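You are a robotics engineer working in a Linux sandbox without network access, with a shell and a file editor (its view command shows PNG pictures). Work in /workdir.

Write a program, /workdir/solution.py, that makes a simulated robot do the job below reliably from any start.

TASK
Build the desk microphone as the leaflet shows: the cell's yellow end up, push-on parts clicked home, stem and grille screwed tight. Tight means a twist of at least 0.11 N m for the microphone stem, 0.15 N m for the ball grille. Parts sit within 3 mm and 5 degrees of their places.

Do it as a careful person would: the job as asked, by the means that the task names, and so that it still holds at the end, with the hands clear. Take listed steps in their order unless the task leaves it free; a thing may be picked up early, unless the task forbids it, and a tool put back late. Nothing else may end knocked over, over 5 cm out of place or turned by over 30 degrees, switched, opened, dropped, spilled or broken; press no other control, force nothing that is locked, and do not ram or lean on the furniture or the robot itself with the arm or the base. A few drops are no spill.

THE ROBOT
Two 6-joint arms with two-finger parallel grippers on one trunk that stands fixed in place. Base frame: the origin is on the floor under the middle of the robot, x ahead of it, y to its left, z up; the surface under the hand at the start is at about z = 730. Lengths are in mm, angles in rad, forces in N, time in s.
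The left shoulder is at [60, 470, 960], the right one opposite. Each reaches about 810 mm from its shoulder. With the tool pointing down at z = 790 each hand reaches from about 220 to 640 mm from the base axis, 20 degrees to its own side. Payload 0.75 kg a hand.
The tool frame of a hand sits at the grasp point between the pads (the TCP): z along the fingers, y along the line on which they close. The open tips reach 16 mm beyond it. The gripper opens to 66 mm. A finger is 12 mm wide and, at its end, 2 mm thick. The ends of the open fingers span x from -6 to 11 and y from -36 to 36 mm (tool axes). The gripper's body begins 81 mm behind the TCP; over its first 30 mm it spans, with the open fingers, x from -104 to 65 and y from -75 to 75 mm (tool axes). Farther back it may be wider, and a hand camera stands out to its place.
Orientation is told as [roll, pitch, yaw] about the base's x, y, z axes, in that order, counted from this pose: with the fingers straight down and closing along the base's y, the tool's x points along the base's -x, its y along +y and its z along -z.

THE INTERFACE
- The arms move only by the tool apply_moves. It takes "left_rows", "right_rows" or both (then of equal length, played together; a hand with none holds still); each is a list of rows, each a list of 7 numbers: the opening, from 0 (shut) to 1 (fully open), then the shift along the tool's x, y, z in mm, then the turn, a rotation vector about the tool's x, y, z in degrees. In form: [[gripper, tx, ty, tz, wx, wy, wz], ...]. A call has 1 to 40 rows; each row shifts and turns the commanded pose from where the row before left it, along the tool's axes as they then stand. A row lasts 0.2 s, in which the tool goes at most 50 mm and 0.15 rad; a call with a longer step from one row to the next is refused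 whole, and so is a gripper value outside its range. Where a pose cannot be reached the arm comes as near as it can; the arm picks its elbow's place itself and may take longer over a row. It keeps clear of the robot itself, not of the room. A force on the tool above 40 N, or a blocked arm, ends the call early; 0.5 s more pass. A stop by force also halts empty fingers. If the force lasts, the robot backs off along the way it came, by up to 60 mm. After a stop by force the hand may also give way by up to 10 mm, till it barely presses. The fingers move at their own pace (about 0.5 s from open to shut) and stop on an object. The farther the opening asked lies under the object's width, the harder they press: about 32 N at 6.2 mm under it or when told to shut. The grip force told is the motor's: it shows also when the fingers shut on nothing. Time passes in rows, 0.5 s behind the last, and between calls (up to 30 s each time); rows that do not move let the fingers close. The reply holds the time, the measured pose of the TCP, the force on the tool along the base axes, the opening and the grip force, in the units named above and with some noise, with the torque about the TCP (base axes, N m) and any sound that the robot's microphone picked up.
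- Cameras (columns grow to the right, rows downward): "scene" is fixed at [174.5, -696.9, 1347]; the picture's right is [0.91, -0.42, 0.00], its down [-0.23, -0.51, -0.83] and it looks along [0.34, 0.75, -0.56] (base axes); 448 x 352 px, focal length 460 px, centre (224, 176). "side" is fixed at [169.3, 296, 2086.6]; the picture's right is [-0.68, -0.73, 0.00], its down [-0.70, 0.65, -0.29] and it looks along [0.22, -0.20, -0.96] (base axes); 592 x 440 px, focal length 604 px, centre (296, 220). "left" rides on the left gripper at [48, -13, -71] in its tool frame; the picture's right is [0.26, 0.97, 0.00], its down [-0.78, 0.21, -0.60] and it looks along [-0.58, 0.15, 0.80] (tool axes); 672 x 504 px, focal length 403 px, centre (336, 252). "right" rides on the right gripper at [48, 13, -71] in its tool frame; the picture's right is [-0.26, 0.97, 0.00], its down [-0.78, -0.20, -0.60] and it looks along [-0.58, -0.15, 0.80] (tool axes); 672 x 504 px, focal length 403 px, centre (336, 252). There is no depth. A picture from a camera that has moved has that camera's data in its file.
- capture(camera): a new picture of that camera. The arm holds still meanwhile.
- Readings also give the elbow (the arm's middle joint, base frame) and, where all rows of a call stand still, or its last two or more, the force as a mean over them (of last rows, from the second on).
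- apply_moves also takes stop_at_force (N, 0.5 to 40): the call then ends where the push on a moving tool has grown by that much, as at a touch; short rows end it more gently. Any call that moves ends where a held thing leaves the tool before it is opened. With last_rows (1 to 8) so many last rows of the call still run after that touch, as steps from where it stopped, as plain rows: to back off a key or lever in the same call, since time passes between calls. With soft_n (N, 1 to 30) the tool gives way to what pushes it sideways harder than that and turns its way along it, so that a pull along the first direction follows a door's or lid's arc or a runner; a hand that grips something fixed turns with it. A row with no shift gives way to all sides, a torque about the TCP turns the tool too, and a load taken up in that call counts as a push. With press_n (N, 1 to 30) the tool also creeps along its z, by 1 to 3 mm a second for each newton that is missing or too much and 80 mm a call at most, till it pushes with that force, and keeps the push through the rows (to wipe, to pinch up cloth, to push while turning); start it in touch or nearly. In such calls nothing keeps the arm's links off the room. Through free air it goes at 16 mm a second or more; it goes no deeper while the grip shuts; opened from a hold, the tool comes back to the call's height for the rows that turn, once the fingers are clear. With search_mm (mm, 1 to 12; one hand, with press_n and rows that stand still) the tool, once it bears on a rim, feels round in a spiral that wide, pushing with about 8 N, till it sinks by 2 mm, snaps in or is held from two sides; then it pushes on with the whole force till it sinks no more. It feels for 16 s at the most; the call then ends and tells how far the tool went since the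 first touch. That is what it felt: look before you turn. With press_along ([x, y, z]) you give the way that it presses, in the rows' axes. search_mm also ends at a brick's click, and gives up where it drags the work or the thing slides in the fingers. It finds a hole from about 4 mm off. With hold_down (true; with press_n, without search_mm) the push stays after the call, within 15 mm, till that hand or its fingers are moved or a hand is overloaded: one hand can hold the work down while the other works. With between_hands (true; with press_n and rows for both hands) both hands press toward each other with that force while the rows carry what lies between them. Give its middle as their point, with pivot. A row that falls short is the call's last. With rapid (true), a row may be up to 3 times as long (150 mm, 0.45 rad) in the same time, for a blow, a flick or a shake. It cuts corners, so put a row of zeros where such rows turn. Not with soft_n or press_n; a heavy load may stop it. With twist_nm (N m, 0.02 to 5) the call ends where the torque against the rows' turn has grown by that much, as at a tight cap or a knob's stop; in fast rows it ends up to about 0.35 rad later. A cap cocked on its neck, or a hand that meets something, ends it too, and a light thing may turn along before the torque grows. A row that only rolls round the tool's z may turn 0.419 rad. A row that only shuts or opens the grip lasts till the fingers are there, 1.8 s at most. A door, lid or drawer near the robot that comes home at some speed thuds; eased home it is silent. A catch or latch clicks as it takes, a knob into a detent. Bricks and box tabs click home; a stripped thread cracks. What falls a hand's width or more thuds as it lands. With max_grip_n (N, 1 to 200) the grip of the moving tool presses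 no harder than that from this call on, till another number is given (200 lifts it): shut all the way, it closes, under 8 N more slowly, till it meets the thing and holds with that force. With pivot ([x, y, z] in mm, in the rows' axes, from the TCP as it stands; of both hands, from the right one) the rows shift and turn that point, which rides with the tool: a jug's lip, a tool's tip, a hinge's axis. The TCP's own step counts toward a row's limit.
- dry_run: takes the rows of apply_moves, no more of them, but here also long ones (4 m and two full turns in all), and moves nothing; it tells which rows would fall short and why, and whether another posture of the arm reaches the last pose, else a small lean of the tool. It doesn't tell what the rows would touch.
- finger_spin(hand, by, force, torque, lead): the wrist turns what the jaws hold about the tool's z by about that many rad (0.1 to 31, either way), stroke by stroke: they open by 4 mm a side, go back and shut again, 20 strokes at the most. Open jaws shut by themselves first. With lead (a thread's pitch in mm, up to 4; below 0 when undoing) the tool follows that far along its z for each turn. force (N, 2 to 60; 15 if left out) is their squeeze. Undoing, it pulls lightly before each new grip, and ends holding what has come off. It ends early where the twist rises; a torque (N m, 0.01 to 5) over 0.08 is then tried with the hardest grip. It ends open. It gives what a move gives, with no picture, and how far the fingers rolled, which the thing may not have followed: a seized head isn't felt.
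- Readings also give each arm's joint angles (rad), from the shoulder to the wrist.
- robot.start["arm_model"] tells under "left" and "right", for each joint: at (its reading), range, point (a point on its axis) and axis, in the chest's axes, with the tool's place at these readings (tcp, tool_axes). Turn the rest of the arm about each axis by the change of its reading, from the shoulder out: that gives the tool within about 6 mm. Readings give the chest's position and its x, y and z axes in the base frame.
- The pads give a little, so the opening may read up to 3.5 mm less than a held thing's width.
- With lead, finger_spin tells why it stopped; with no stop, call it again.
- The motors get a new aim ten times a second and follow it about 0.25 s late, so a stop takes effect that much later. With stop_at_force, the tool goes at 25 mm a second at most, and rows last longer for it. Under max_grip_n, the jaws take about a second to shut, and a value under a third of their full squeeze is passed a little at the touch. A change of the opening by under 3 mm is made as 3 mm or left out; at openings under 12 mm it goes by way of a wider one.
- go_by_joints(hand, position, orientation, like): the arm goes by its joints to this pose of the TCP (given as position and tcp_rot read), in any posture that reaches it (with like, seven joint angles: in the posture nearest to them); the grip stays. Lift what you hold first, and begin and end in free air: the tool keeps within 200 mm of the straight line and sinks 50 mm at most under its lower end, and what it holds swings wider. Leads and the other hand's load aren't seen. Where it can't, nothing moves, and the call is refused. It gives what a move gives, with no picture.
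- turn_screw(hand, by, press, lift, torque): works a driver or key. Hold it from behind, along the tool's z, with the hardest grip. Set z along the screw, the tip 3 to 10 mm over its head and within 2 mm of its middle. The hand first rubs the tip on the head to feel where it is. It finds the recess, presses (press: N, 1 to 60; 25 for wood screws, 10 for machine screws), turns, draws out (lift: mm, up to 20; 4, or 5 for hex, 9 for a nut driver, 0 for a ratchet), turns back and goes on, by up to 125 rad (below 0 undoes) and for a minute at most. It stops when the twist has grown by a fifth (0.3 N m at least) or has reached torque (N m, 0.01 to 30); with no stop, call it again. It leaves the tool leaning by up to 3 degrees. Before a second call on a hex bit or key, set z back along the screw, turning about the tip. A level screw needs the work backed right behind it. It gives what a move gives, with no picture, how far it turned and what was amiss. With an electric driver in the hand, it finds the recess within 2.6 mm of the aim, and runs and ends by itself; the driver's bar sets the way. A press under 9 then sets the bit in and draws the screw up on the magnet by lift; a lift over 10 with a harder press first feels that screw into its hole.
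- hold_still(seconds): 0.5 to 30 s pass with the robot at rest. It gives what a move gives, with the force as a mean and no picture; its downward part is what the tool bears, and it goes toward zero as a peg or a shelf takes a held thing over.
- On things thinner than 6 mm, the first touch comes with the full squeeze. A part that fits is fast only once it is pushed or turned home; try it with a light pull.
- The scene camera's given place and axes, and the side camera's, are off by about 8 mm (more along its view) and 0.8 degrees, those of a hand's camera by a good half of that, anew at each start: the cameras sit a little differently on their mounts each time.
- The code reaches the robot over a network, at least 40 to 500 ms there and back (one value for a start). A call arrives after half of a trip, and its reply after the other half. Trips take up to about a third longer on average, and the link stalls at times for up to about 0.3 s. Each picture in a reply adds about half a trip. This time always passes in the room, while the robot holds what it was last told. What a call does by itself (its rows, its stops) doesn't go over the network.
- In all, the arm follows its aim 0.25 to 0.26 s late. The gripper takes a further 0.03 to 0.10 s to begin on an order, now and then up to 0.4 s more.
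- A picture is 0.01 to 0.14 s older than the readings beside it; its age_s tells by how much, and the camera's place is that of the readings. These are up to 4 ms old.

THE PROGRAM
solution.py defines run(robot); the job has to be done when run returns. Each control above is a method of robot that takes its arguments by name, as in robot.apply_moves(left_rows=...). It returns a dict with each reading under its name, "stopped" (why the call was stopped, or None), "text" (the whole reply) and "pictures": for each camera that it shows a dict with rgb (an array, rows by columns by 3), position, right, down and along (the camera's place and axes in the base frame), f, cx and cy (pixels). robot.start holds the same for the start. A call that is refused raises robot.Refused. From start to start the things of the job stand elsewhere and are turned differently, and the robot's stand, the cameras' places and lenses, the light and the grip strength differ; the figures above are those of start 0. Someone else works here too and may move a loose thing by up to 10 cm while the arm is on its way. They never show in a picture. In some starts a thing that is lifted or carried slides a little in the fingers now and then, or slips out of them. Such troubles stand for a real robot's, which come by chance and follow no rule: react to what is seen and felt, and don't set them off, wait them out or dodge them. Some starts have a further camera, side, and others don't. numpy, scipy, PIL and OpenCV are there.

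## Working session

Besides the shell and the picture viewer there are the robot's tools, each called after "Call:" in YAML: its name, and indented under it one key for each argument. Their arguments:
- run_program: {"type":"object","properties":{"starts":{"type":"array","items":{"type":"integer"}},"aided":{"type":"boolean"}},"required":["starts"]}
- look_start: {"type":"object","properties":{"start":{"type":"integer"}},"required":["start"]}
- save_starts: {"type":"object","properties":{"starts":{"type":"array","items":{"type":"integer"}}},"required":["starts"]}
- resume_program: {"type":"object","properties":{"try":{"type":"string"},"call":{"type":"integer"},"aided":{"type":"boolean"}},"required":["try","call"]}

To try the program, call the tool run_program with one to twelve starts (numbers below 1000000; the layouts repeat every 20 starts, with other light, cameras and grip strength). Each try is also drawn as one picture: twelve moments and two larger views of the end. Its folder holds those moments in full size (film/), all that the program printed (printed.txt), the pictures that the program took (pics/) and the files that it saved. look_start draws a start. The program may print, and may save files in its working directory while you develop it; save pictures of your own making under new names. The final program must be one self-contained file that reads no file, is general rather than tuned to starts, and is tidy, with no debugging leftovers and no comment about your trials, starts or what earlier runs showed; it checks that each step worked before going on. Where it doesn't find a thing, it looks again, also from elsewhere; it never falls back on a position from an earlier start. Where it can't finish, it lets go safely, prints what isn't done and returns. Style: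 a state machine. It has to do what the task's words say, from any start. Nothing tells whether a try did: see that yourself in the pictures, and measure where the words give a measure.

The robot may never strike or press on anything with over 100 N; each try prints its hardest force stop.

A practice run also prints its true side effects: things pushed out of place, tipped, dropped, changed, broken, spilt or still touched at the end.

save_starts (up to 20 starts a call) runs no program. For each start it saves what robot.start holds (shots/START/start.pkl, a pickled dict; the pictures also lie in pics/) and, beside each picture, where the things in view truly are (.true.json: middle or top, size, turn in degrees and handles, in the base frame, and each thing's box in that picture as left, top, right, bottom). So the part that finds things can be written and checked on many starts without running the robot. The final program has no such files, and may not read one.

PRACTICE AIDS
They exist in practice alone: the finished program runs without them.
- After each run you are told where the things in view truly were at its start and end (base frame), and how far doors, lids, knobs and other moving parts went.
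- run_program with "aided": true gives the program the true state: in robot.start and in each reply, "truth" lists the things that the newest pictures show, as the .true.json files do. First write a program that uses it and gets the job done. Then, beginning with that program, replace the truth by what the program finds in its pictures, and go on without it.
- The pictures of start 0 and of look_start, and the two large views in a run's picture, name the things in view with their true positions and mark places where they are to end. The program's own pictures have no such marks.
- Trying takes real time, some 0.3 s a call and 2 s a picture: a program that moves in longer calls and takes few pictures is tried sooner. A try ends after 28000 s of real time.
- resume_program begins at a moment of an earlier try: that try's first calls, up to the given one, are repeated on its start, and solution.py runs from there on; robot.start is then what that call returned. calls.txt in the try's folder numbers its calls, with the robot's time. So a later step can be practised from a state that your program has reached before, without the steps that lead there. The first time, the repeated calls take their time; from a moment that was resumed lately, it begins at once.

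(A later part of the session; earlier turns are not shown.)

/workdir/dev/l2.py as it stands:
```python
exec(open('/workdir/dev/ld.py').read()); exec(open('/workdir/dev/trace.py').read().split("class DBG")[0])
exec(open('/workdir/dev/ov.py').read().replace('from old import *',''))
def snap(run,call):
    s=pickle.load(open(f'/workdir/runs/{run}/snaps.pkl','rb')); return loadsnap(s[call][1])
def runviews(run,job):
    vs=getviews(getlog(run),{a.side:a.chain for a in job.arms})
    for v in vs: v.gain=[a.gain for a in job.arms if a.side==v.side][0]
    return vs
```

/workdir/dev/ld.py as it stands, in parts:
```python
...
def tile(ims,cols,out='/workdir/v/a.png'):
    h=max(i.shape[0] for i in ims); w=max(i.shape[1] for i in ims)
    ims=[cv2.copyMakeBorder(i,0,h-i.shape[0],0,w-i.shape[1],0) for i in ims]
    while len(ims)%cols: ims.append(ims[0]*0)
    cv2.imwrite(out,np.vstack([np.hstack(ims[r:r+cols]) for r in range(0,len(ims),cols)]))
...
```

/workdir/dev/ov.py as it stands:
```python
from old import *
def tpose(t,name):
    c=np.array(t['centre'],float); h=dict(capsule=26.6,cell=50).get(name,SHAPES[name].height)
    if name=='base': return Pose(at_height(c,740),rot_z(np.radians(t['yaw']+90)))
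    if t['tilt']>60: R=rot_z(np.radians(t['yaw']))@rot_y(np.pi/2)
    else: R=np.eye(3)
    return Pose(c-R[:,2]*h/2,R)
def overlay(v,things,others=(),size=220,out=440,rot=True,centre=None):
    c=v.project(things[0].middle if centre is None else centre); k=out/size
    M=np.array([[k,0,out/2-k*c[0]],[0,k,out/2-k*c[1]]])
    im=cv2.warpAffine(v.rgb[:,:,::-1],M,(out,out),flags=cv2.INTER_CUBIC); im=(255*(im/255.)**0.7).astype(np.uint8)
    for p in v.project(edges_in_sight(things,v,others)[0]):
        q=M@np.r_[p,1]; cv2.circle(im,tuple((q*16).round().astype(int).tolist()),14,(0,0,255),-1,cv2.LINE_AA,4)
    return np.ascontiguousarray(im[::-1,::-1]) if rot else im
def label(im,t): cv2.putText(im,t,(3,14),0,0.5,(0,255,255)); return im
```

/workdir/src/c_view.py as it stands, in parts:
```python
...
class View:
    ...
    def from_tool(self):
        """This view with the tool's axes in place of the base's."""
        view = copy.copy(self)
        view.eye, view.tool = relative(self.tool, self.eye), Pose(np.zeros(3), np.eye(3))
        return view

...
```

```bash
cd /workdir; grep -E "RESULT|TROUBLE|Error" runs/033_start11/dbg.txt | cut -c7-260 | sort -s -k2,2;  grep -E "align x3" runs/033_start11/dbg.txt | sed -e 's/moved.*true/true/' | cut -c24-
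```

```text
 RESULT -0.15 10 in (0.7 0.2 3.6) (-0.2 -0.5 -3.8) | (-0.9 -0.8 -4.3) (-1.4 -0.8 -4.6) (-1.4 -0.8 -4.6)
 RESULT -0.15 10 in (1.1 0.0 2.3) (2.2 -0.1 -2.4) | (2.5 -0.1 -2.1) (1.9 -0.1 -1.0) (-0.7 -0.2 -4.2)
 RESULT -0.15 12 in (0.5 -0.1 2.8) (0.2 0.4 0.4) (3.1 -0.0 -4.8) (3.1 -0.0 -4.8) | (2.5 -1.1 -5.7) (2.0 -1.8 -5.5) (2.0 -1.8 -5.5)
 RESULT -0.15 5 in (1.2 0.2 1.1) (0.5 0.1 -3.6) | (1.8 -0.5 -4.9) (0.3 -1.0 -4.5) (0.3 -1.0 -4.5)
 RESULT -0.15 9 in (0.2 0.0 3.9) (0.4 2.0 -0.5) (3.4 1.8 -4.9) (3.4 1.8 -4.9) | (2.8 0.7 -5.2) (3.0 0.4 -5.0) (3.0 0.4 -5.0)
 RESULT -0.15 2 in (0.9 0.3 2.9) (0.8 0.4 -0.1) (1.4 -0.2 -4.6) (1.4 -0.2 -4.6) | (1.6 -0.5 -4.8) (1.5 -1.1 -5.2) (1.5 -1.1 -5.2)
 RESULT -0.15 9 in (0.7 0.5 2.2) (0.3 1.2 -0.4) (2.5 0.6 -4.0) (2.5 0.6 -4.0) | (2.6 0.1 -3.9) (1.7 -0.7 -3.4) (-0.4 -0.5 -4.1)
 RESULT -0.15 15 in (0.7 -0.3 3.4) (2.0 -0.3 -4.1) | (3.3 -0.5 -4.4) (2.3 -0.4 -4.8) (2.3 -0.4 -4.8)
 RESULT -0.15 13 in (0.3 0.0 3.1) (0.5 0.1 0.5) (1.0 -0.6 -5.0) (1.0 -0.6 -5.0) | (1.4 -0.6 -5.0) (1.0 -1.2 -4.4) (1.0 -1.2 -4.4)
 RESULT -0.15 12 in (1.3 0.1 3.6) (-1.2 0.2 0.6) (3.9 1.5 -5.5) (3.9 1.5 -5.5) | (4.2 1.0 -5.8) (3.2 0.1 -5.7) (3.2 0.1 -5.7)
 RESULT -0.15 5 in (1.2 0.2 3.6) (-0.1 0.4 0.8) (4.1 0.2 -5.5) (4.1 0.2 -5.5) | (4.3 -0.0 -5.8) (3.6 -0.6 -5.7) (3.6 -0.6 -5.7)
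 RESULT 0 15 in (-0.5 0.0 3.0) (0.1 -0.0 -0.5) (-2.9 0.4 -5.7) (-2.9 0.4 -5.7) | (-2.9 0.4 -5.7)
 RESULT 0 10 in (-0.0 -0.0 3.9) (-0.3 0.1 -2.9) | (0.1 0.1 -4.3)
 RESULT 0 3 in (0.1 -0.1 0.6) (-0.0 -0.2 0.6) (-0.8 -0.2 0.2) (-0.2 0.0 -2.5) | (-0.4 -0.2 -5.2)
 RESULT 0 15 in (0.0 -0.0 3.6) (0.3 0.1 -4.4) | (0.3 0.1 -4.4)
 RESULT 0 6 in (0.1 -0.1 1.9) (-0.2 -0.5 -2.5) | (0.4 -0.1 -4.7)
 RESULT 0 5 in (0.2 0.4 3.3) (1.0 -1.2 1.0) (-1.7 0.4 -5.2) (-1.7 0.4 -5.2) | (-1.7 0.4 -5.2)
 RESULT 0 15 in (0.2 -0.4 3.4) (1.3 -0.9 -0.1) (-1.9 0.4 -5.2) (-1.9 0.4 -5.2) | (-1.9 0.4 -5.2)
 RESULT 0 7 in (0.3 0.5 3.8) (1.8 -0.1 0.6) (-0.3 -0.0 -5.2) (-0.3 -0.0 -5.2) | (-0.3 -0.0 -5.2)
 RESULT 0 15 in (-0.3 0.3 3.2) (0.9 0.2 -4.4) | (0.9 0.2 -4.4)
 RESULT 0 1 in (0.3 0.3 1.0) (-0.2 0.1 -4.4) | (-0.2 0.1 -4.4)
 RESULT 0 15 in (0.3 0.2 2.6) (0.6 -0.4 0.3) (-2.5 -0.5 -5.6) (-2.5 -0.5 -5.6) | (-2.5 -0.5 -5.6)
 RESULT 0 15 in (-0.1 0.3 3.6) (0.3 -0.5 0.6) (-1.0 0.8 -4.4) (-1.0 0.8 -4.4) | (-1.0 0.8 -4.4)
 RESULT 0 15 in (-0.3 -0.1 2.7) (-0.6 0.1 -2.3) | (0.2 0.2 -4.9)
 RESULT 0 16 in (0.6 -0.1 3.8) (1.2 -0.0 0.1) (-1.0 0.2 -5.5) (-1.0 0.2 -5.5) | (-1.0 0.2 -5.5)
 RESULT 0 13 in (0.2 0.3 3.2) (0.6 -0.8 1.0) (-2.0 -0.3 -3.6) (-2.0 -0.3 -3.6) | (2.0 0.6 -4.4)
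 RESULT 0 4 in (-0.5 0.3 3.0) (-0.1 0.1 -3.2) | (0.7 0.4 -4.5)
 RESULT 0 15 in (-0.3 0.4 2.4) (0.3 -1.9 0.5) (-2.0 -0.3 -5.5) (-2.0 -0.3 -5.5) | (-2.0 -0.3 -5.5)
 RESULT 0 3 in (-0.3 -0.0 2.2) (-0.6 -0.2 -0.2) (-0.6 0.8 -4.7) (-0.6 0.8 -4.7) | (-0.6 0.8 -4.7)
 RESULT 0.15 10 in (0.4 0.1 2.6) (0.1 -0.3 -2.8) | (1.4 -0.7 -4.4) (1.1 -1.0 -4.9) (1.1 -1.0 -4.9)
 RESULT 0.15 10 in (0.8 -0.3 2.8) (0.0 0.1 -2.3) | (2.9 -0.7 -5.2) (3.3 -0.5 -5.5) (3.3 -0.5 -5.5)
 RESULT 0.15 15 in (0.6 -0.4 2.9) (0.2 0.4 -2.8) | (1.5 -0.3 -4.8) (1.4 -0.4 -5.0) (1.4 -0.4 -5.0)
 RESULT 0.15 6 in (1.1 -0.5 -0.9) (0.4 0.1 -3.2) | (1.5 -0.1 -4.8) (1.8 -0.8 -5.3) (1.8 -0.8 -5.3)
 RESULT 0.15 13 in (0.8 -0.3 3.1) (-0.6 -0.2 -2.6) | (0.9 -0.4 -4.7) (1.2 -0.4 -5.5) (1.2 -0.4 -5.5)
 RESULT 0.15 15 in (0.6 0.3 2.8) (0.6 0.2 2.4) (-0.3 1.1 2.7) (0.6 0.6 2.4) (-0.4 -0.0 0.1) (1.5 -0.9 -0.1) (-0.2 -0.5 -2.5) (-0.2 -0.5 -2.5) | (-0.0 -0.6 -5.1) (1.0 -0.8 -5.2) (1.0 -0.8 -5.2)
 RESULT 0.15 14 in (0.9 -0.0 1.8) (0.3 -0.2 -2.3) | (3.6 -0.3 -4.2) (2.6 -0.2 -4.8) (2.6 -0.2 -4.8)
 RESULT 0.15 15 in (0.6 0.1 3.5) (1.2 1.6 1.8) (-1.3 -0.1 -2.0) (0.5 0.2 -2.3) | (1.2 0.2 -4.9) (2.0 -0.8 -5.7) (2.0 -0.8 -5.7)
 RESULT 0.15 19 in (0.7 0.0 3.9) (1.2 -0.6 0.3) (-1.1 0.5 -4.6) (-1.1 0.5 -4.6) | (0.3 0.2 -5.3) (0.6 0.2 -5.2) (0.6 0.2 -5.2)
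 RESULT 0.15 13 in (1.1 0.1 2.6) (2.2 -0.0 -2.7) | (1.8 0.4 -4.3) (2.2 -0.1 -4.8) (2.2 -0.1 -4.8)
 RESULT 0.15 9 in (0.2 0.3 1.8) (1.8 -0.1 -3.4) | (2.4 -0.0 -5.0) (2.2 -0.5 -5.5) (2.2 -0.5 -5.5)
[305.4  33.5 866.9] ax [-0.001 -0.003  1.   ] true [304.  37. 868.] tilt 1 yaw 53.0 
[303.9  32.1 866.5] ax [-0.001 -0.002  1.   ] true [303.  36. 868.] tilt 2 yaw 53.0 
[304.8  32.5 866.1] ax [ 0.004 -0.003  1.   ] true [303.  36. 868.] tilt 1 yaw 53.0 
[304.8  32.9 866. ] ax [-0.005 -0.002  1.   ] true [303.  36. 868.] tilt 2 yaw 53.0 
[304.4  32.1 866.7] ax [ 0.001 -0.004  1.   ] true [303.  36. 868.] tilt 2 yaw 53.0 
[305.8  33.8 865.8] ax [ 0.    -0.005  1.   ] true [304.  36. 868.] tilt 1 yaw 53.0 
[305.   33.8 866.7] ax [-0.003 -0.     1.   ] true [304.  37. 868.] tilt 0 yaw 53.0 
[304.3  32.2 867.4] ax [-0.001 -0.008  1.   ] true [303.  36. 868.] tilt 2 yaw 53.0 
[304.7  32.4 866. ] ax [ 0.001 -0.005  1.   ] true [303.  36. 868.] tilt 1 yaw 53.0 
[304.   31.2 866.2] ax [ 0.001 -0.004  1.   ] true [303.  35. 868.] tilt 3 yaw 53.0 
[304.3  32.1 866.3] ax [-0.    -0.008  1.   ] true [303.  36. 868.] tilt 2 yaw 53.0 
[302.7  31.4 867. ] ax [-0.01   0.002  1.   ] true [302.  36. 868.] tilt 3 yaw 53.0 
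[302.4  30.5 867.2] ax [-0.006 -0.008  1.   ] true [302.  35. 868.] tilt 4 yaw 53.0 
[303.3  30.9 866.8] ax [-0.004 -0.004  1.   ] true [303.  35. 868.] tilt 3 yaw 53.0 
[301.7  30.6 866.6] ax [-0.002 -0.004  1.   ] true [302.  35. 868.] tilt 4 yaw 52.0 
[301.1  29.8 867.6] ax [-0.002 -0.009  1.   ] true [302.  34. 868.] tilt 5 yaw 52.0 
[301.4  29.5 866.8] ax [-0.006 -0.004  1.   ] true [302.  34. 868.] tilt 5 yaw 52.0 
[300.9  29.2 866.6] ax [-0.003 -0.003  1.   ] true [301.  34. 868.] tilt 5 yaw 52.0 
[301.4  29.9 866.8] ax [-0.004 -0.003  1.   ] true [302.  35. 868.] tilt 5 yaw 52.0 
[301.3  28.4 866.2] ax [-0.005 -0.     1.   ] true [301.  34. 868.] tilt 6 yaw 52.0 
[300.9  28.4 866.3] ax [-0.002 -0.003  1.   ] true [301.  34. 868.] tilt 6 yaw 52.0 
[301.   28.2 866.6] ax [-0.001 -0.006  1.   ] true [301.  34. 868.] tilt 6 yaw 52.0 
[301.4  28.8 867. ] ax [-0.005 -0.004  1.   ] true [301.  34. 868.] tilt 5 yaw 52.0 
[303.2  30.7 866.8] ax [-0.    -0.001  1.   ] true [303.  35. 868.] tilt 3 yaw 52.0 
[302.3  29.3 867.1] ax [ 0.002 -0.007  1.   ] true [302.  34. 868.] tilt 4 yaw 52.0 
[302.4  29.7 867. ] ax [-0.023 -0.031  0.999] true [302.  34. 868.] tilt 5 yaw 52.0 
[301.9  28.8 867. ] ax [-0.002 -0.007  1.   ] true [302.  34. 868.] tilt 5 yaw 52.0 
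[301.8  27.5 866.8] ax [ 0.    -0.007  1.   ] true [302.  33. 868.] tilt 5 yaw 52.0 
[302.2  28.  866.4] ax [ 0.006 -0.007  1.   ] true [302.  33. 868.] tilt 5 yaw 52.0 
[301.6  27.4 866.2] ax [-0.002 -0.005  1.   ] true [302.  33. 869.] tilt 6 yaw 52.0 
[302.3  28.5 866.7] ax [-0.002 -0.004  1.   ] true [302.  34. 868.] tilt 5 yaw 52.0 
[303.9  31.9 866.4] ax [0.004 0.005 1.   ] true [303.  36. 868.] tilt 1 yaw 52.0 
[305.4  33.7 866.3] ax [-0.002 -0.     1.   ] true [303.  36. 868.] tilt 1 yaw 52.0 
[304.3  32.5 866.8] ax [-0.003 -0.002  1.   ] true [303.  36. 868.] tilt 2 yaw 52.0 
[304.3  32.  866.9] ax [ 0.002 -0.     1.   ] true [303.  36. 868.] tilt 2 yaw 51.0 
[305.2  33.8 866.8] ax [0.001 0.001 1.   ] true [303.  37. 868.] tilt 0 yaw 51.0 
[305.2  33.8 866.5] ax [0.002 0.001 1.   ] true [303.  37. 868.] tilt 0 yaw 51.0 
[303.   30.5 866.5] ax [ 0.004 -0.003  1.   ] true [302.  35. 868.] tilt 3 yaw 51.0 
[302.4  30.1 866.9] ax [ 0. -0.  1.] true [302.  35. 868.] tilt 3 yaw 51.0 
[301.   27.8 866.6] ax [-0.005 -0.005  1.   ] true [301.  33. 868.] tilt 6 yaw 51.0 
[300.9  27.6 866.7] ax [-0.004 -0.003  1.   ] true [301.  33. 868.] tilt 6 yaw 51.0 
[300.4  27.8 867. ] ax [-0.004 -0.008  1.   ] true [301.  33. 868.] tilt 6 yaw 51.0 
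[299.9  26.6 866.5] ax [ 0.001 -0.008  1.   ] true [301.  33. 869.] tilt 7 yaw 51.0 
[300.3  26.7 866.8] ax [-0.004 -0.005  1.   ] true [301.  33. 869.] tilt 6 yaw 51.0 
[300.8  27.  866.8] ax [-0.002 -0.006  1.   ] true [301.  33. 869.] tilt 6 yaw 51.0 
[301.   26.3 867. ] ax [-0.    -0.009  1.   ] true [301.  32. 869.] tilt 6 yaw 51.0 
[302.3  29.2 867.2] ax [-0.    -0.008  1.   ] true [302.  34. 868.] tilt 4 yaw 51.0 
[300.1  27.3 867.1] ax [-0.002 -0.012  1.   ] true [301.  33. 869.] tilt 6 yaw 51.0 
[303.1  29.6 865.9] ax [-0.013 -0.025  1.   ] true [300.  33. 869.] tilt 6 yaw 51.0 
```

```bash
cd /workdir; grep -n -B6 -A3 "== recover" runs/033_start11/dbg.txt | grep -v align | cut -c1-150 | head -60; echo; tail -40 runs/033_start11/dbg.txt | cut -c1-170
```

```text
60- 814   push r 6N miss [-0.  -0.5 -0.7] n3  F[5.  7.8 8.4] w22.8 
61- 814   RESULT 0 3 in (0.1 -0.1 0.6) (-0.0 -0.2 0.6) (-0.8 -0.2 0.2) (-0.2 0.0 -2.5) | (-0.4 -0.2 -5.2)
66: 820 == recover capsule t=1016
67- 823 == carry capsule t=1020
68- 823   dest stand [ 376. -108.  754.] cost 3.4 slant 1 
69- 823 == set_down capsule t=1020
--
141- 999   push r 6N miss [-1.2 -1.3 -0.7] n0  F[3.3 5.6 7.7] w22.8 
142- 999   RESULT 0 5 in (0.2 0.4 3.3) (1.0 -1.2 1.0) (-1.7 0.4 -5.2) (-1.7 0.4 -5.2) | (-1.7 0.4 -5.2)
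147:1005 == recover capsule t=1222
148-1008 == carry capsule t=1226
149-1008   dest stand [ 376.  -108.   752.9] cost 3.4 slant 2 
150-1008 == set_down capsule t=1226
--
199-1123   push r 6N miss [-0.2 -0.3 -0.7] n0  F[2.8 5.  7.2] w22.8 
200-1123   RESULT 0 7 in (0.3 0.5 3.8) (1.8 -0.1 0.6) (-0.3 -0.0 -5.2) (-0.3 -0.0 -5.2) | (-0.3 -0.0 -5.2)
205:1129 == recover capsule t=1369
206-1132 == carry capsule t=1373
207-1132   dest stand [ 376.  -108.   757.2] cost 3.4 slant 5 
208-1132 == set_down capsule t=1373
--
258-1252   push r 6N miss [-0.2 -0.1  0.1] n0  F[3.  5.8 1.1] w22.8 
259-1252   RESULT 0 1 in (0.3 0.3 1.0) (-0.2 0.1 -4.4) | (-0.2 0.1 -4.4)
264:1258 == recover capsule t=1524
265-1261 == carry capsule t=1529
266-1261   dest stand [ 376.  -108.   755.5] cost 3.3 slant 2 
267-1261 == set_down capsule t=1529
--
290-1315   push r 6N miss [-0.8 -2.5 -1.1] n0  F[-2.  -5.5  4.2] w22.8 
291-1315   RESULT 0 15 in (0.3 0.2 2.6) (0.6 -0.4 0.3) (-2.5 -0.5 -5.6) (-2.5 -0.5 -5.6) | (-2.5 -0.5 -5.6)
296:1321 == recover capsule t=1602
297-1324 == carry capsule t=1606
298-1324   dest stand [ 376.  -108.   754.1] cost 3.4 slant 3 
299-1324 == set_down capsule t=1606
--
340-1415   RESULT -0.15 9 in (0.7 0.5 2.2) (0.3 1.2 -0.4) (2.5 0.6 -4.0) (2.5 0.6 -4.0) | (2.6 0.1 -3.9) (1.7 -0.7 -3.4) (-0.4 -0.5 -4.1)
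345-1430   lower r to [304.   32.1 913.4] miss [1.2 1.2 3.4] n8 trim [ 0.8  7.8 -6.4  0.5 13.8 -0.7] F[ 1.7  3.4 10.3] w22.8 
346:1430 == recover capsule t=1731
347-1434 == carry capsule t=1736
348-1434   dest stand [ 376.  -108.   756.4] cost 3.4 slant 9 
349-1434 == set_down capsule t=1736
--
388-1538   push r 6N miss [-1.5 -1.7 -0.3] n0  F[-2.2 -7.   5.3] w22.8 
389-1538   RESULT -0.15 15 in (0.7 -0.3 3.4) (2.0 -0.3 -4.1) | (3.3 -0.5 -4.4) (2.3 -0.4 -4.8) (2.3 -0.4 -4.8)
394:1544 == recover capsule t=1860
395-1547 == carry capsule t=1864
396-1547   dest stand [ 376.  -108.   754.3] cost 3.4 slant 5 
397-1547 == set_down capsule t=1864
--
472-1726   push r 6N miss [-0.   0.8  0. ] n3  F[ 3.7  4.4 11.2] w22.8 
473-1726   RESULT 0 4 in (-0.5 0.3 3.0) (-0.1 0.1 -3.2) | (0.7 0.4 -4.5)
478:1732 == recover capsule t=2083
479-1735 == carry capsule t=2087
480-1735   dest stand [ 376.  -108.   755.1] cost 3.4 slant 2 
481-1735 == set_down capsule t=2087
--
530-1858   push r 6N miss [-1.  -0.2 -0.2] n0  F[4.3 7.9 6.8] w22.8 
531-1858   RESULT 0 3 in (-0.3 -0.0 2.2) (-0.6 -0.2 -0.2) (-0.6 0.8 -4.7) (-0.6 0.8 -4.7) | (-0.6 0.8 -4.7)
536:1864 == recover capsule t=2239
537-1874   push r 4N miss [ -1.1  -1.9 230.1] n3  F[3.5 7.3 1.7] w22.8 

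1799   align x7 base [279.1  26.5 751.1] ax [0. 0. 1.] moved [ 0.4 -1.6 -0.2] e0.35 c0.70 n561 m0.23 true [281.  34. 758.] tilt 0 yaw -85.0 
1799   align x3 barrel [301.   26.3 867. ] ax [-0.    -0.009  1.   ] moved [-0.1  0.2  0.4] e0.38 c0.68 n527 m0.24 true [301.  32. 869.] tilt 6 yaw 51.0 
1808   lower r to [301.3  26.5 914. ] miss [-0.5 -0.3 -1.7] n8 trim [  0.2  12.  -12.    0.7  -7.5   2.2] F[-3.4 -8.6 -1.6] w22.8 
1813   push r 3N miss [ 0.6  0.9 -0.9] n5  F[2.3 4.8 6.7] w22.8 
1815   push r 6N miss [ 1.5  1.6 -1. ] n0  F[ 2.9  5.9 11.7] w22.8 
1815   RESULT 0.15 9 in (0.2 0.3 1.8) (1.8 -0.1 -3.4) | (2.4 -0.0 -5.0) (2.2 -0.5 -5.5) (2.2 -0.5 -5.5)
1821   align(hand) x1 capsule [ 2.  -0.2  9.6] ax [-0.125  0.003 -0.992] moved [-0.5 -0.1  0.7] e0.51 c0.75 n412 m0.36 true [0.4 2.8 9.9] 
1821   align(hand) x1 capsule [ 2.6 -0.1  8.8] ax [-0.084  0.003 -0.996] moved [ 0.1  0.  -0.1] e0.66 c0.75 n410 m0.46 true [0.4 2.8 9.9] 
1821   align x7 base [280.3  29.  751.5] ax [0. 0. 1.] moved [1.2 2.5 0.4] e0.32 c0.78 n713 m0.23 true [281.  34. 758.] tilt 0 yaw -85.0 
1821   align x3 barrel [302.3  29.2 867.2] ax [-0.    -0.008  1.   ] moved [0.  0.1 0.3] e0.35 c0.66 n580 m0.22 true [302.  34. 868.] tilt 4 yaw 51.0 
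1829   lower r to [302.   28.3 914.2] miss [-0.1 -0.5  0.1] n7 trim [ -1.    8.2 -11.2  -3.9  -2.   -0.6] F[-3.6 -5.  -2.3] w22.8 
1834   push r 3N miss [0.7 0.5 3.3] n5  F[ 3.9  6.6 10.4] w22.8 
1835   push r 3N miss [-1.5 -3.1 -3. ] n0  F[0.4 0.2 4.1] w22.8 
1837   push r 6N miss [-2.4 -2.8 -1.2] n0  F[-4.  -6.9  2.4] w22.8 
1837   RESULT -0.15 5 in (1.2 0.2 3.6) (-0.1 0.4 0.8) (4.1 0.2 -5.5) (4.1 0.2 -5.5) | (4.3 -0.0 -5.8) (3.6 -0.6 -5.7) (3.6 -0.6 -5.7)
1843   align(hand) x1 capsule [ 2.9 -0.2  9.1] ax [-0.083  0.009 -0.996] moved [ 0.4 -0.2  0.3] e0.31 c0.58 n412 m0.17 true [1.  3.  8.7] 
1843   align(hand) x1 capsule [ 2.5 -0.1  8.7] ax [ 0.044  0.002 -0.999] moved [-0.  -0.  -0.1] e0.66 c0.59 n420 m0.36 true [1.  3.  8.7] 
1843   align x7 base [278.1  28.7 751.5] ax [0. 0. 1.] moved [-2.2 -0.3 -0. ] e0.29 c0.77 n744 m0.22 true [281.  34. 758.] tilt 0 yaw -85.0 
1843   align x3 barrel [300.1  27.3 867.1] ax [-0.002 -0.012  1.   ] moved [-0.   0.2  0.2] e0.35 c0.61 n584 m0.20 true [301.  33. 869.] tilt 6 yaw 51.0 
1852   lower r to [300.   26.8 914.1] miss [-0.1 -0.2 -1.3] n8 trim [  0.7  12.  -12.    6.6  -5.2   0.5] F[-2.3 -3.3 -0.8] w22.8 
1857   push r 3N miss [-0.2 -0.6  2.3] n5  F[-2.8 -6.6 -1.7] w22.8 
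1858   push r 3N miss [-1.  -0.2 -2.2] n0  F[4.3 7.9 6.8] w22.8 
1858   push r 6N miss [-1.  -0.2 -0.2] n0  F[4.3 7.9 6.8] w22.8 
1858   RESULT 0 3 in (-0.3 -0.0 2.2) (-0.6 -0.2 -0.2) (-0.6 0.8 -4.7) (-0.6 0.8 -4.7) | (-0.6 0.8 -4.7)
1864   align(hand) x1 capsule [ 2.6 -0.1  8.6] ax [ 0.048  0.002 -0.999] moved [ 0.  0. -0.] e0.64 c0.76 n422 m0.45 true [1.4 3.3 9.5] 
1864   align(hand) x1 capsule [ 2.5 -0.1  8.6] ax [ 0.049  0.002 -0.999] moved [ 0.  0. -0.] e0.64 c0.76 n422 m0.45 true [1.4 3.3 9.5] 
1864   align x7 base [283.4  31.7 751.2] ax [0. 0. 1.] moved [ 5.2  3.  -0.3] e0.43 c0.88 n544 m0.36 true [281.  34. 758.] tilt 0 yaw -85.0 
1864   align x3 barrel [303.1  29.6 865.9] ax [-0.013 -0.025  1.   ] moved [-2.1 -4.1 -0.8] e0.17 c0.65 n234 m0.10 true [300.  33. 869.] tilt 6 yaw 51.0 
1864 == recover capsule t=2239
1874   push r 4N miss [ -1.1  -1.9 230.1] n3  F[3.5 7.3 1.7] w22.8 
1876   heard thud, thud, thud 
1879 END base true [281.  34. 758.] tilt 0 yaw -85.0
1879 END cap true [260.   4. 773.] tilt 0 yaw 69.0
1879 END knob true [255.  60. 774.] tilt 0 yaw -51.0
1879 END stem true [303.  36. 800.] tilt 0 yaw 9.0
1879 END barrel true [301.  33. 869.] tilt 6 yaw 51.0
1879 END cell true [298.  31. 894.] tilt 6 yaw 141.0
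1879 END ring true [298.  30. 890.] tilt 6 yaw -85.0
1879 END capsule true [-502.  242.   12.] tilt 90 yaw -4.0
1879 END grille true [ 306. -217.  768.] tilt 0 yaw -7.0
```

```bash
cd /workdir; cat > dev/t.py <<'E'
exec(open('/workdir/dev/l2.py').read())
job=snap('028_start11',215); j2=snap('028_start11',923); j3=snap('028_start11',1253); j4=snap('028_start6',650)
vs={v.i:v for v in runviews('028_start11',job)}; v6={v.i:v for v in runviews('028_start6',j4)}
ims=[]
for v,j in ((vs[211],job),(vs[217],job),(vs[891],j2),(vs[894],j2),(vs[1252],j3),(v6[649],j4)):
    h=j.arm.held; ims.append(label(overlay(v.from_tool(),[h],size=360 if h.name=='grille' else 200,out=360),str(v.i)))
tile(ims,3)
E
python dev/t.py
```

```text
(no output)
```

View /workdir/v/a.png

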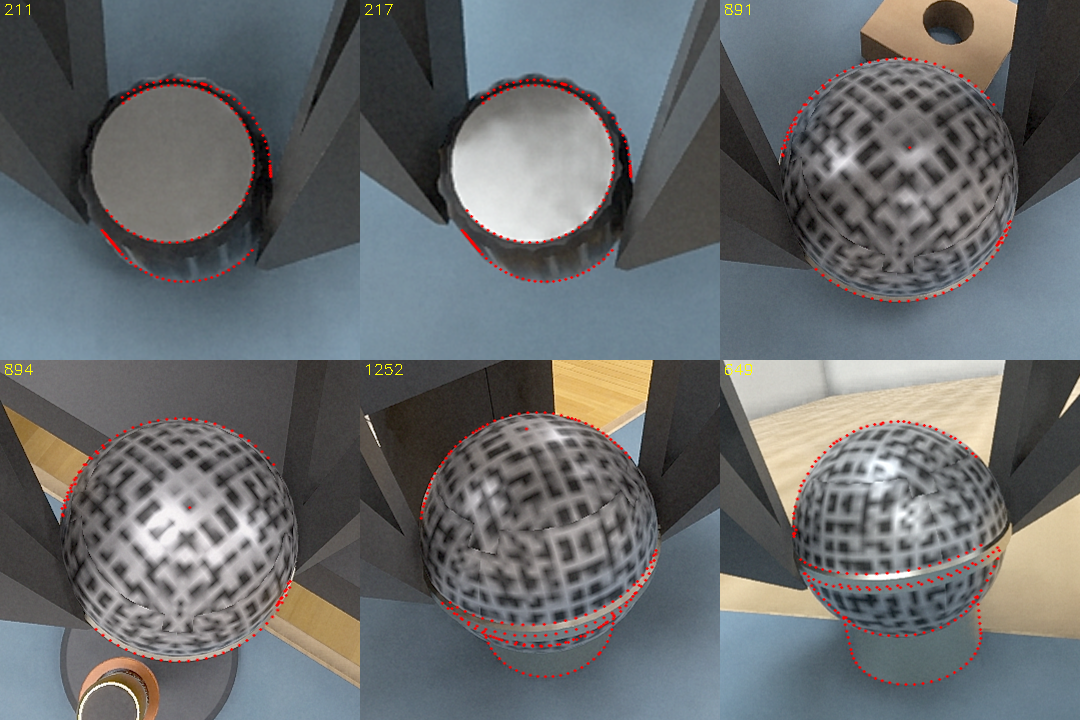

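```bash
cd /workdir && wc -l src/*.py && cat src/a_base.py src/b_arm.py
```

```text
  168 src/a_base.py
  214 src/b_arm.py
  114 src/c_view.py
   83 src/d_calib.py
  110 src/e_shapes.py
  116 src/f_things.py
  157 src/g_search.py
  121 src/h_space.py
  223 src/i_plan.py
  147 src/j_hands.py
  333 src/k_job.py
 1786 total
"""Builds the desk microphone with two soft-jointed arms and their hand cameras.

The program is a state machine (class Job).  It calibrates both arms on the
leaflet, finds the parts, draws the base to where a hand can stand upright
over it, and fits the parts in the leaflet's order.  Every state checks its
result by sight, sound or touch before the next one begins.

Lengths are in mm, angles in rad unless named degrees, forces in N.
"""
import contextlib
import copy
import functools
import itertools
from collections import Counter, namedtuple

import cv2
import numpy as np
from scipy.optimize import least_squares
from scipy.spatial import ConvexHull, cKDTree
from scipy.spatial.transform import Rotation


# ---------------------------------------------------------------- geometry

EX, EY, UP = np.eye(3)
DOWNWARD = np.diag([-1.0, 1.0, -1.0])       # tool axes with the fingers down
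BOARD_Z, TABLE_Z = 740.0, 730.0

Pose = namedtuple("Pose", "p R")


class Trouble(Exception):
    """A step did not work; the state machine decides what follows."""


class Stopped(Trouble):
    """The robot ended a move early."""


def vec(*values):
    return np.array(values, float)


def norm(v):
    return np.linalg.norm(v, axis=-1)


def unit(v):
    return v / np.maximum(norm(v), 1e-9)[..., None]


def turn(rotvec):
    return cv2.Rodrigues(np.array(rotvec, float))[0]


def rotvec(R):
    return Rotation.from_matrix(R).as_rotvec()


def rot_y(a):
    c, s = np.cos(a), np.sin(a)
    return np.array([[c, 0, s], [0, 1, 0], [-s, 0, c]])


def rot_z(a):
    c, s = np.cos(a), np.sin(a)
    return np.array([[c, -s, 0], [s, c, 0], [0, 0, 1]])


def tool_axes(roll=0.0, pitch=0.0, yaw=0.0):
    """Tool axes for roll, pitch and yaw in degrees from 'fingers down'."""
    roll, pitch, yaw = np.radians([roll, pitch, yaw])
    return rot_z(yaw) @ rot_y(pitch) @ turn(EX * roll) @ DOWNWARD


def bearing(v):
    return np.arctan2(v[1], v[0])


def wrap(a):
    return (a + np.pi) % (2 * np.pi) - np.pi


def at_height(p, z):
    return vec(p[0], p[1], z)


def swing(a, b):
    """The least turn that takes direction a to direction b."""
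    axis = np.cross(a, b)
    return turn(unit(axis) * np.arctan2(norm(axis), a @ b))


def placed(frame, pose):
    """A pose that is given in a frame's axes, in the axes of the frame's parent."""
    return Pose(frame.p + frame.R @ pose.p, frame.R @ pose.R)


def relative(frame, pose):
    return Pose((pose.p - frame.p) @ frame.R, frame.R.T @ pose.R)


# -------------------------------------------------------------- kinematics

UPPER_ARM, FOREARM, WRIST_TO_TCP = vec(59.55, 0, 300), 300.0, 199.7
JOINT_LOW = vec(-3.05, -1.81, 0.2, -3.05, -1.83, -3.0)
JOINT_HIGH = vec(3.05, 1.22, 3.1, 3.05, 2.19, 3.0)
JOINT_STIFFNESS = vec(43, 265, 227, 10.4, 37, 10.4)            # N m / rad
FINGER_END, FULL_OPENING = 15.75, 66.0
CAMERA_TURN = {"left": (-0.5441, -0.4188, 1.2639), "right": (-0.4487, -0.5827, 1.7593)}


def within_limits(q, margin):
    return q is not None and bool(((q > JOINT_LOW + margin) & (q < JOINT_HIGH - margin)).all())


class Chain:
    """One arm's kinematics, with the errors of its joints and mounts.

    errors: mount turn (3), mount shift (3), offsets of joints 2 to 6 (5),
    camera shift (3) and camera turn (3).  All zero gives the arm as it is read.
    """

    def __init__(self, side, errors=np.zeros(17)):
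        self.side, self.errors = side, errors
        self.sign = 1 if side == "right" else -1
        self.mount = turn(errors[0:3])
        self.shoulder = vec(60, -470 * self.sign, 960) + errors[3:6]
        self.offsets = np.r_[0, errors[6:11]]
        self.camera = Pose(vec(48, 12.7 * self.sign, -70.6) + errors[11:14],
                           turn(errors[14:17]) @ turn(CAMERA_TURN[side]))

    def links(self, q):
        """The TCP's pose, and a point on and the direction of each joint axis."""
        q, s = q + self.offsets, self.sign
        upper = self.mount @ rot_z(s * q[0]) @ rot_y(q[1])
        fore = upper @ rot_y(q[2])
        hand = fore @ rot_z(s * q[3]) @ rot_y(q[4])
        elbow = self.shoulder + upper @ UPPER_ARM
        wrist = elbow + fore[:, 2] * FOREARM
        points = np.array([self.shoulder, self.shoulder, elbow, wrist, wrist, wrist])
        axes = np.array([s * self.mount[:, 2], upper[:, 1], upper[:, 1],
                         s * fore[:, 2], hand[:, 1], s * hand[:, 2]])
        return Pose(wrist + hand[:, 2] * WRIST_TO_TCP, hand @ rot_z(s * q[5])), points, axes

    def tool(self, q):
        return self.links(q)[0]

    def eye(self, q):
        return placed(self.tool(q), self.camera)

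    def jacobian(self, q, tip):
        """How a point fixed in the tool shifts (3 rows) and turns (3 rows) with the joints."""
        (p, R), points, axes = self.links(q)
        return np.vstack([np.cross(axes, p + R @ tip - points).T, axes.T])

    def joints(self, p, R):
        """Joint angles for a TCP pose; None if it is out of reach."""
        w = self.mount.T @ (p - R[:, 2] * WRIST_TO_TCP - self.shoulder)
        upper, crook = norm(UPPER_ARM), np.arctan2(UPPER_ARM[0], UPPER_ARM[2])
        cosine = (w @ w - upper ** 2 - FOREARM ** 2) / (2 * upper * FOREARM)
        if abs(cosine) > 1:
            return None
        bend = np.arccos(cosine)
        lift = np.arctan2(norm(w[:2]), w[2]) - np.arctan2(FOREARM * np.sin(bend), upper + FOREARM * cosine)
        M = (self.mount @ rot_z(bearing(w)) @ rot_y(lift + bend)).T @ R
        return vec(self.sign * bearing(w), lift - crook, bend + crook, self.sign * bearing(M[:, 2]),
                   np.arccos(np.clip(M[2, 2], -1, 1)), self.sign * np.arctan2(M[2, 1], -M[2, 0])) - self.offsets


# ------------------------------------------------------------------ motion

class Link:
    """The robot, with its newest readings and what it has heard."""

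    def __init__(self, robot):
        self.robot, self.readings, self.heard = robot, robot.start, ""

    def call(self, control, **arguments):
        try:
            reply = getattr(self.robot, control)(**arguments)
        except self.robot.Refused as refusal:
            raise Trouble(f"{control} was refused: {refusal}")
        if "left_position" in reply:
            self.readings = reply
        self.heard += str(reply.get("heard") or "")
        return reply


class Arm:
    """One arm, steered in joint space against the sag and friction of its joints.

    `tip` is the point, fixed in the tool, that the moves place; `aim` holds the
    joint angles last commanded and `goal` the pose that they were meant to give.
    `held` is the thing in the fingers, with its pose in the tool's axes.
    """

    def __init__(self, link, side):
        self.link, self.side, self.held = link, side, None
        self.read = self.chain = Chain(side)
        self.tip, self.trim, self.gain = np.zeros(3), np.zeros(6), np.ones(3)
        self.opening = min(self.width, FULL_OPENING)
        self.aim, self.goal, self.aim_known = self.q, self.pose, False

    def reading(self, name):
        return np.array(self.link.readings[f"{self.side}_{name}"], float)

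    @property
    def width(self):
        return float(self.reading("width"))

    @property
    def q(self):
        """The joint readings, sharpened by the finer reading of the TCP's pose."""
        q = np.delete(self.reading("joint angles"), 2)
        p, R = self.read.tool(q)
        axes = tool_axes(*np.degrees(self.reading("tcp_rot")))
        weight = 1 / np.repeat([50, 0.6], 3)
        A = np.vstack([self.read.jacobian(q, np.zeros(3)) * weight[:, None], np.eye(6)])
        b = np.r_[np.r_[self.reading("position") - p, rotvec(axes @ R.T)] * weight, np.zeros(6)]
        return q + np.linalg.lstsq(A, b, rcond=None)[0]

    @property
    def pose(self):
        """Where the tip truly is, and the tool's true axes."""
        return self.tip_pose(self.q)

    def holds(self):
        return self.held is not None and self.width > 6

    def tip_pose(self, q):
        p, R = self.chain.tool(q)
        return Pose(p + R @ self.tip, R)

    def use_tip(self, tip):
        self.goal, self.tip = Pose(self.goal.p + self.goal.R @ (tip - self.tip), self.goal.R), tip

    def joints(self, p, R):
        q = self.chain.joints(p - R @ self.tip, R)
        if not within_limits(q, 0.03):
            raise Trouble(f"the {self.side} arm cannot reach that far")
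        return q

    def compensate(self, q, motion):
        """The command that brings the joints to q when they arrive with this motion."""
        tool, (shoulder, _, elbow, wrist, *_), axes = self.read.links(q)
        hand = wrist + tool.R[:, 2] * 75
        masses = ((0.8, shoulder + 0.65 * (elbow - shoulder)), (1.1, (elbow + wrist) / 2), (1.1, hand))
        loads = [9.81e-3 * axes[1] @ np.cross(UP, sum(m * (c - pivot) for m, c in borne))
                 for pivot, borne in ((shoulder, masses), (elbow, masses[1:]))]
        sag = vec(0, 2.1 * loads[0], 2.3 * loads[1], 0, 0, 0)
        friction = vec(5, 4 + loads[0], 6.5, 2.5, 2, 4.3)
        return q + 1e-3 * (friction * np.clip(motion / 0.003, -1, 1) - sag) + self.trim

    def play(self, steps, **options):
        """Plays shifts and turns (in degrees) along the tool's axes."""
        rows = np.c_[np.full(len(steps), self.opening / FULL_OPENING), steps].tolist()
        for i in range(0, len(rows), 40):
            reply = self.link.call("apply_moves", **{self.side + "_rows": rows[i:i + 40]}, **options)
            if reply["stopped"]:
                self.aim, self.goal, self.trim, self.aim_known = self.q, self.pose, np.zeros(6), False
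                raise Stopped(f"the {self.side} arm was stopped: {reply['stopped']}")

    def send(self, stops, pace=35.0, rest=0):
        """Commands straight lines in joint space, at most `pace` mm a row, then `rest` still rows."""
        path = [self.aim]
        for a, b in zip([self.aim, *stops], stops):
            poses = [self.read.tool(q) for q in np.linspace(a, b, 9)]
            rows = 8 * max(max(norm(u.p - v.p) / pace, norm(rotvec(u.R.T @ v.R)) / 0.12)
                           for u, v in zip(poses, poses[1:]))
            path += list(np.linspace(a, b, int(rows) + 2)[1:])
        poses = [self.read.tool(q) for q in path]
        steps = [relative(a, b) for a, b in zip(poses, poses[1:])]
        self.play([[*p, *np.degrees(rotvec(R))] for p, R in steps] + [[0] * 6] * rest)
        self.aim = path[-1]

    def synchronise(self):
        """Makes the robot's commanded pose equal to `aim` again, as it is not after a stop."""
        q = self.compensate(self.q, 0)
        p, R = self.read.tool(q)
        try:
            reply = self.link.call("go_by_joints", hand=self.side, position=p.tolist(),
                                   orientation=Rotation.from_matrix(R @ DOWNWARD).as_euler("xyz").tolist(),
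                                   like=np.insert(q, 2, 0).tolist())
        except Trouble:
            return
        self.aim, self.aim_known = q, not reply["stopped"]

    def sweep(self, stops):
        """Goes through free air by these joint vectors, and comes to rest at the last."""
        self.trim = np.zeros(6)
        if not self.aim_known:
            self.synchronise()
        motions = np.diff([self.q, *stops], axis=0) / 5
        self.goal = self.tip_pose(stops[-1])
        self.send([self.compensate(q, motion) for q, motion in zip(stops, motions)], rest=2)
        if np.abs(self.q - stops[-1]).max() > 0.1:
            self.aim_known = False
            raise Trouble(f"the {self.side} arm did not get where it was sent")

    def glide(self, p, pace=15.0):
        """Moves the tip on a straight line, keeping the tool's axes."""
        start, R = self.goal
        path = [self.joints(point, R) for point in np.linspace(start, p, int(norm(p - start) / pace) + 2)]
        self.goal = Pose(p, R)
        self.send([self.compensate(b, b - a) for a, b in zip(path, path[1:])])

    def steer(self, p, gain):
        """Bends the wrist, whose joints stick least, so that the tip comes over p."""
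        J = self.chain.jacobian(self.q, self.tip)[:2, 3:5]
        change = gain * np.linalg.solve(J.T @ J + 40 ** 2 * np.eye(2), J.T @ (p - self.pose.p)[:2])
        self.trim[3:5] = np.clip(self.trim[3:5] + change, -0.1, 0.1)

    def advance(self, p):
        """Moves the tip to p, and trims the joints that trail for the next move."""
        self.glide(p)
        self.trim += 0.6 * np.clip(self.joints(*self.goal) - self.q, -0.02, 0.02)

    def lower(self, p, tolerance=0.7):
        """Brings the tip straight down onto p; returns how far above p it has come to rest."""
        owed, height = 0.0, self.pose.p[2] - p[2]
        for count in range(24):
            step = np.clip(0.45 * height, min(2.5, height), max(7, height - 25)) if height > 0.5 else 0
            if height - step > 12:
                self.advance(at_height(p, self.goal.p[2] - step))
            else:
                self.glide(at_height(p, self.goal.p[2] - step))
            miss = self.pose.p - p
            owed, height = max(0, owed + step - height + miss[2]), miss[2]
            if owed > 10 or height < 0.5 and (norm(miss[:2]) < tolerance or count > 16):
                break
            if height < 12:
                self.steer(p, 0.7)
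        return height

    def bear(self, p, force):
        """Commands the tip to p, on its way down, with a downward push on top of that."""
        self.goal = Pose(p, self.goal.R)
        q = self.joints(*self.goal)
        deflection = 1e-3 * force * self.chain.jacobian(self.q, self.tip)[2] / JOINT_STIFFNESS
        self.send([self.compensate(q, q - self.joints(p + 3 * UP, self.goal.R)) - deflection])

    def push(self, p, most):
        """Goes down to p, or till a sound, with up to `most` N; returns how far above p it ends."""
        force, lead, self.link.heard = 0.0, self.goal.p[2] - self.pose.p[2], ""
        for _ in range(80):
            z = self.pose.p[2]
            if z < p[2] + 0.3 or self.link.heard:
                break
            self.bear(at_height(p, z + lead - 2), force)
            self.steer(p, 0.4)
            if z - self.pose.p[2] > 1.2:
                force = max(0, force - 4)
            elif force < most:
                force += 2
            else:
                break
        return self.pose.p[2] - p[2]

    def relax(self):
        """Commands the posture that the arm has, so that it presses on nothing."""
        self.goal, self.trim = self.pose, np.zeros(6)
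        self.send([self.compensate(self.q, 0)], pace=10)

    def roll(self, angle, feed=0.0, pace=0.2):
        """Turns the tool clockwise about its z, and feeds it along that by some mm."""
        rows = int(abs(angle) / pace) + 1
        self.play([[0, 0, feed / rows, 0, 0, np.degrees(angle / rows)]] * rows)
        step = Pose(UP * feed, rot_z(angle))
        self.aim, self.goal = self.read.joints(*placed(self.read.tool(self.aim), step)), placed(self.goal, step)

    def set_opening(self, opening, squeeze=200):
        self.opening = float(np.clip(opening, 0, FULL_OPENING))
        self.play([[0] * 6], max_grip_n=squeeze)

    def look(self):
        picture = self.link.call("capture", camera=self.side)["pictures"][self.side]
        R = np.array([picture[k] for k in ("right", "down", "along")]).T @ self.read.camera.R.T
        q = self.read.joints(picture["position"] - R @ self.read.camera.p, R)
        if q is None or np.abs(q - self.q).max() > 0.02:
            q = self.q
        return View(picture, self.chain, q, self.width, self.gain)
```

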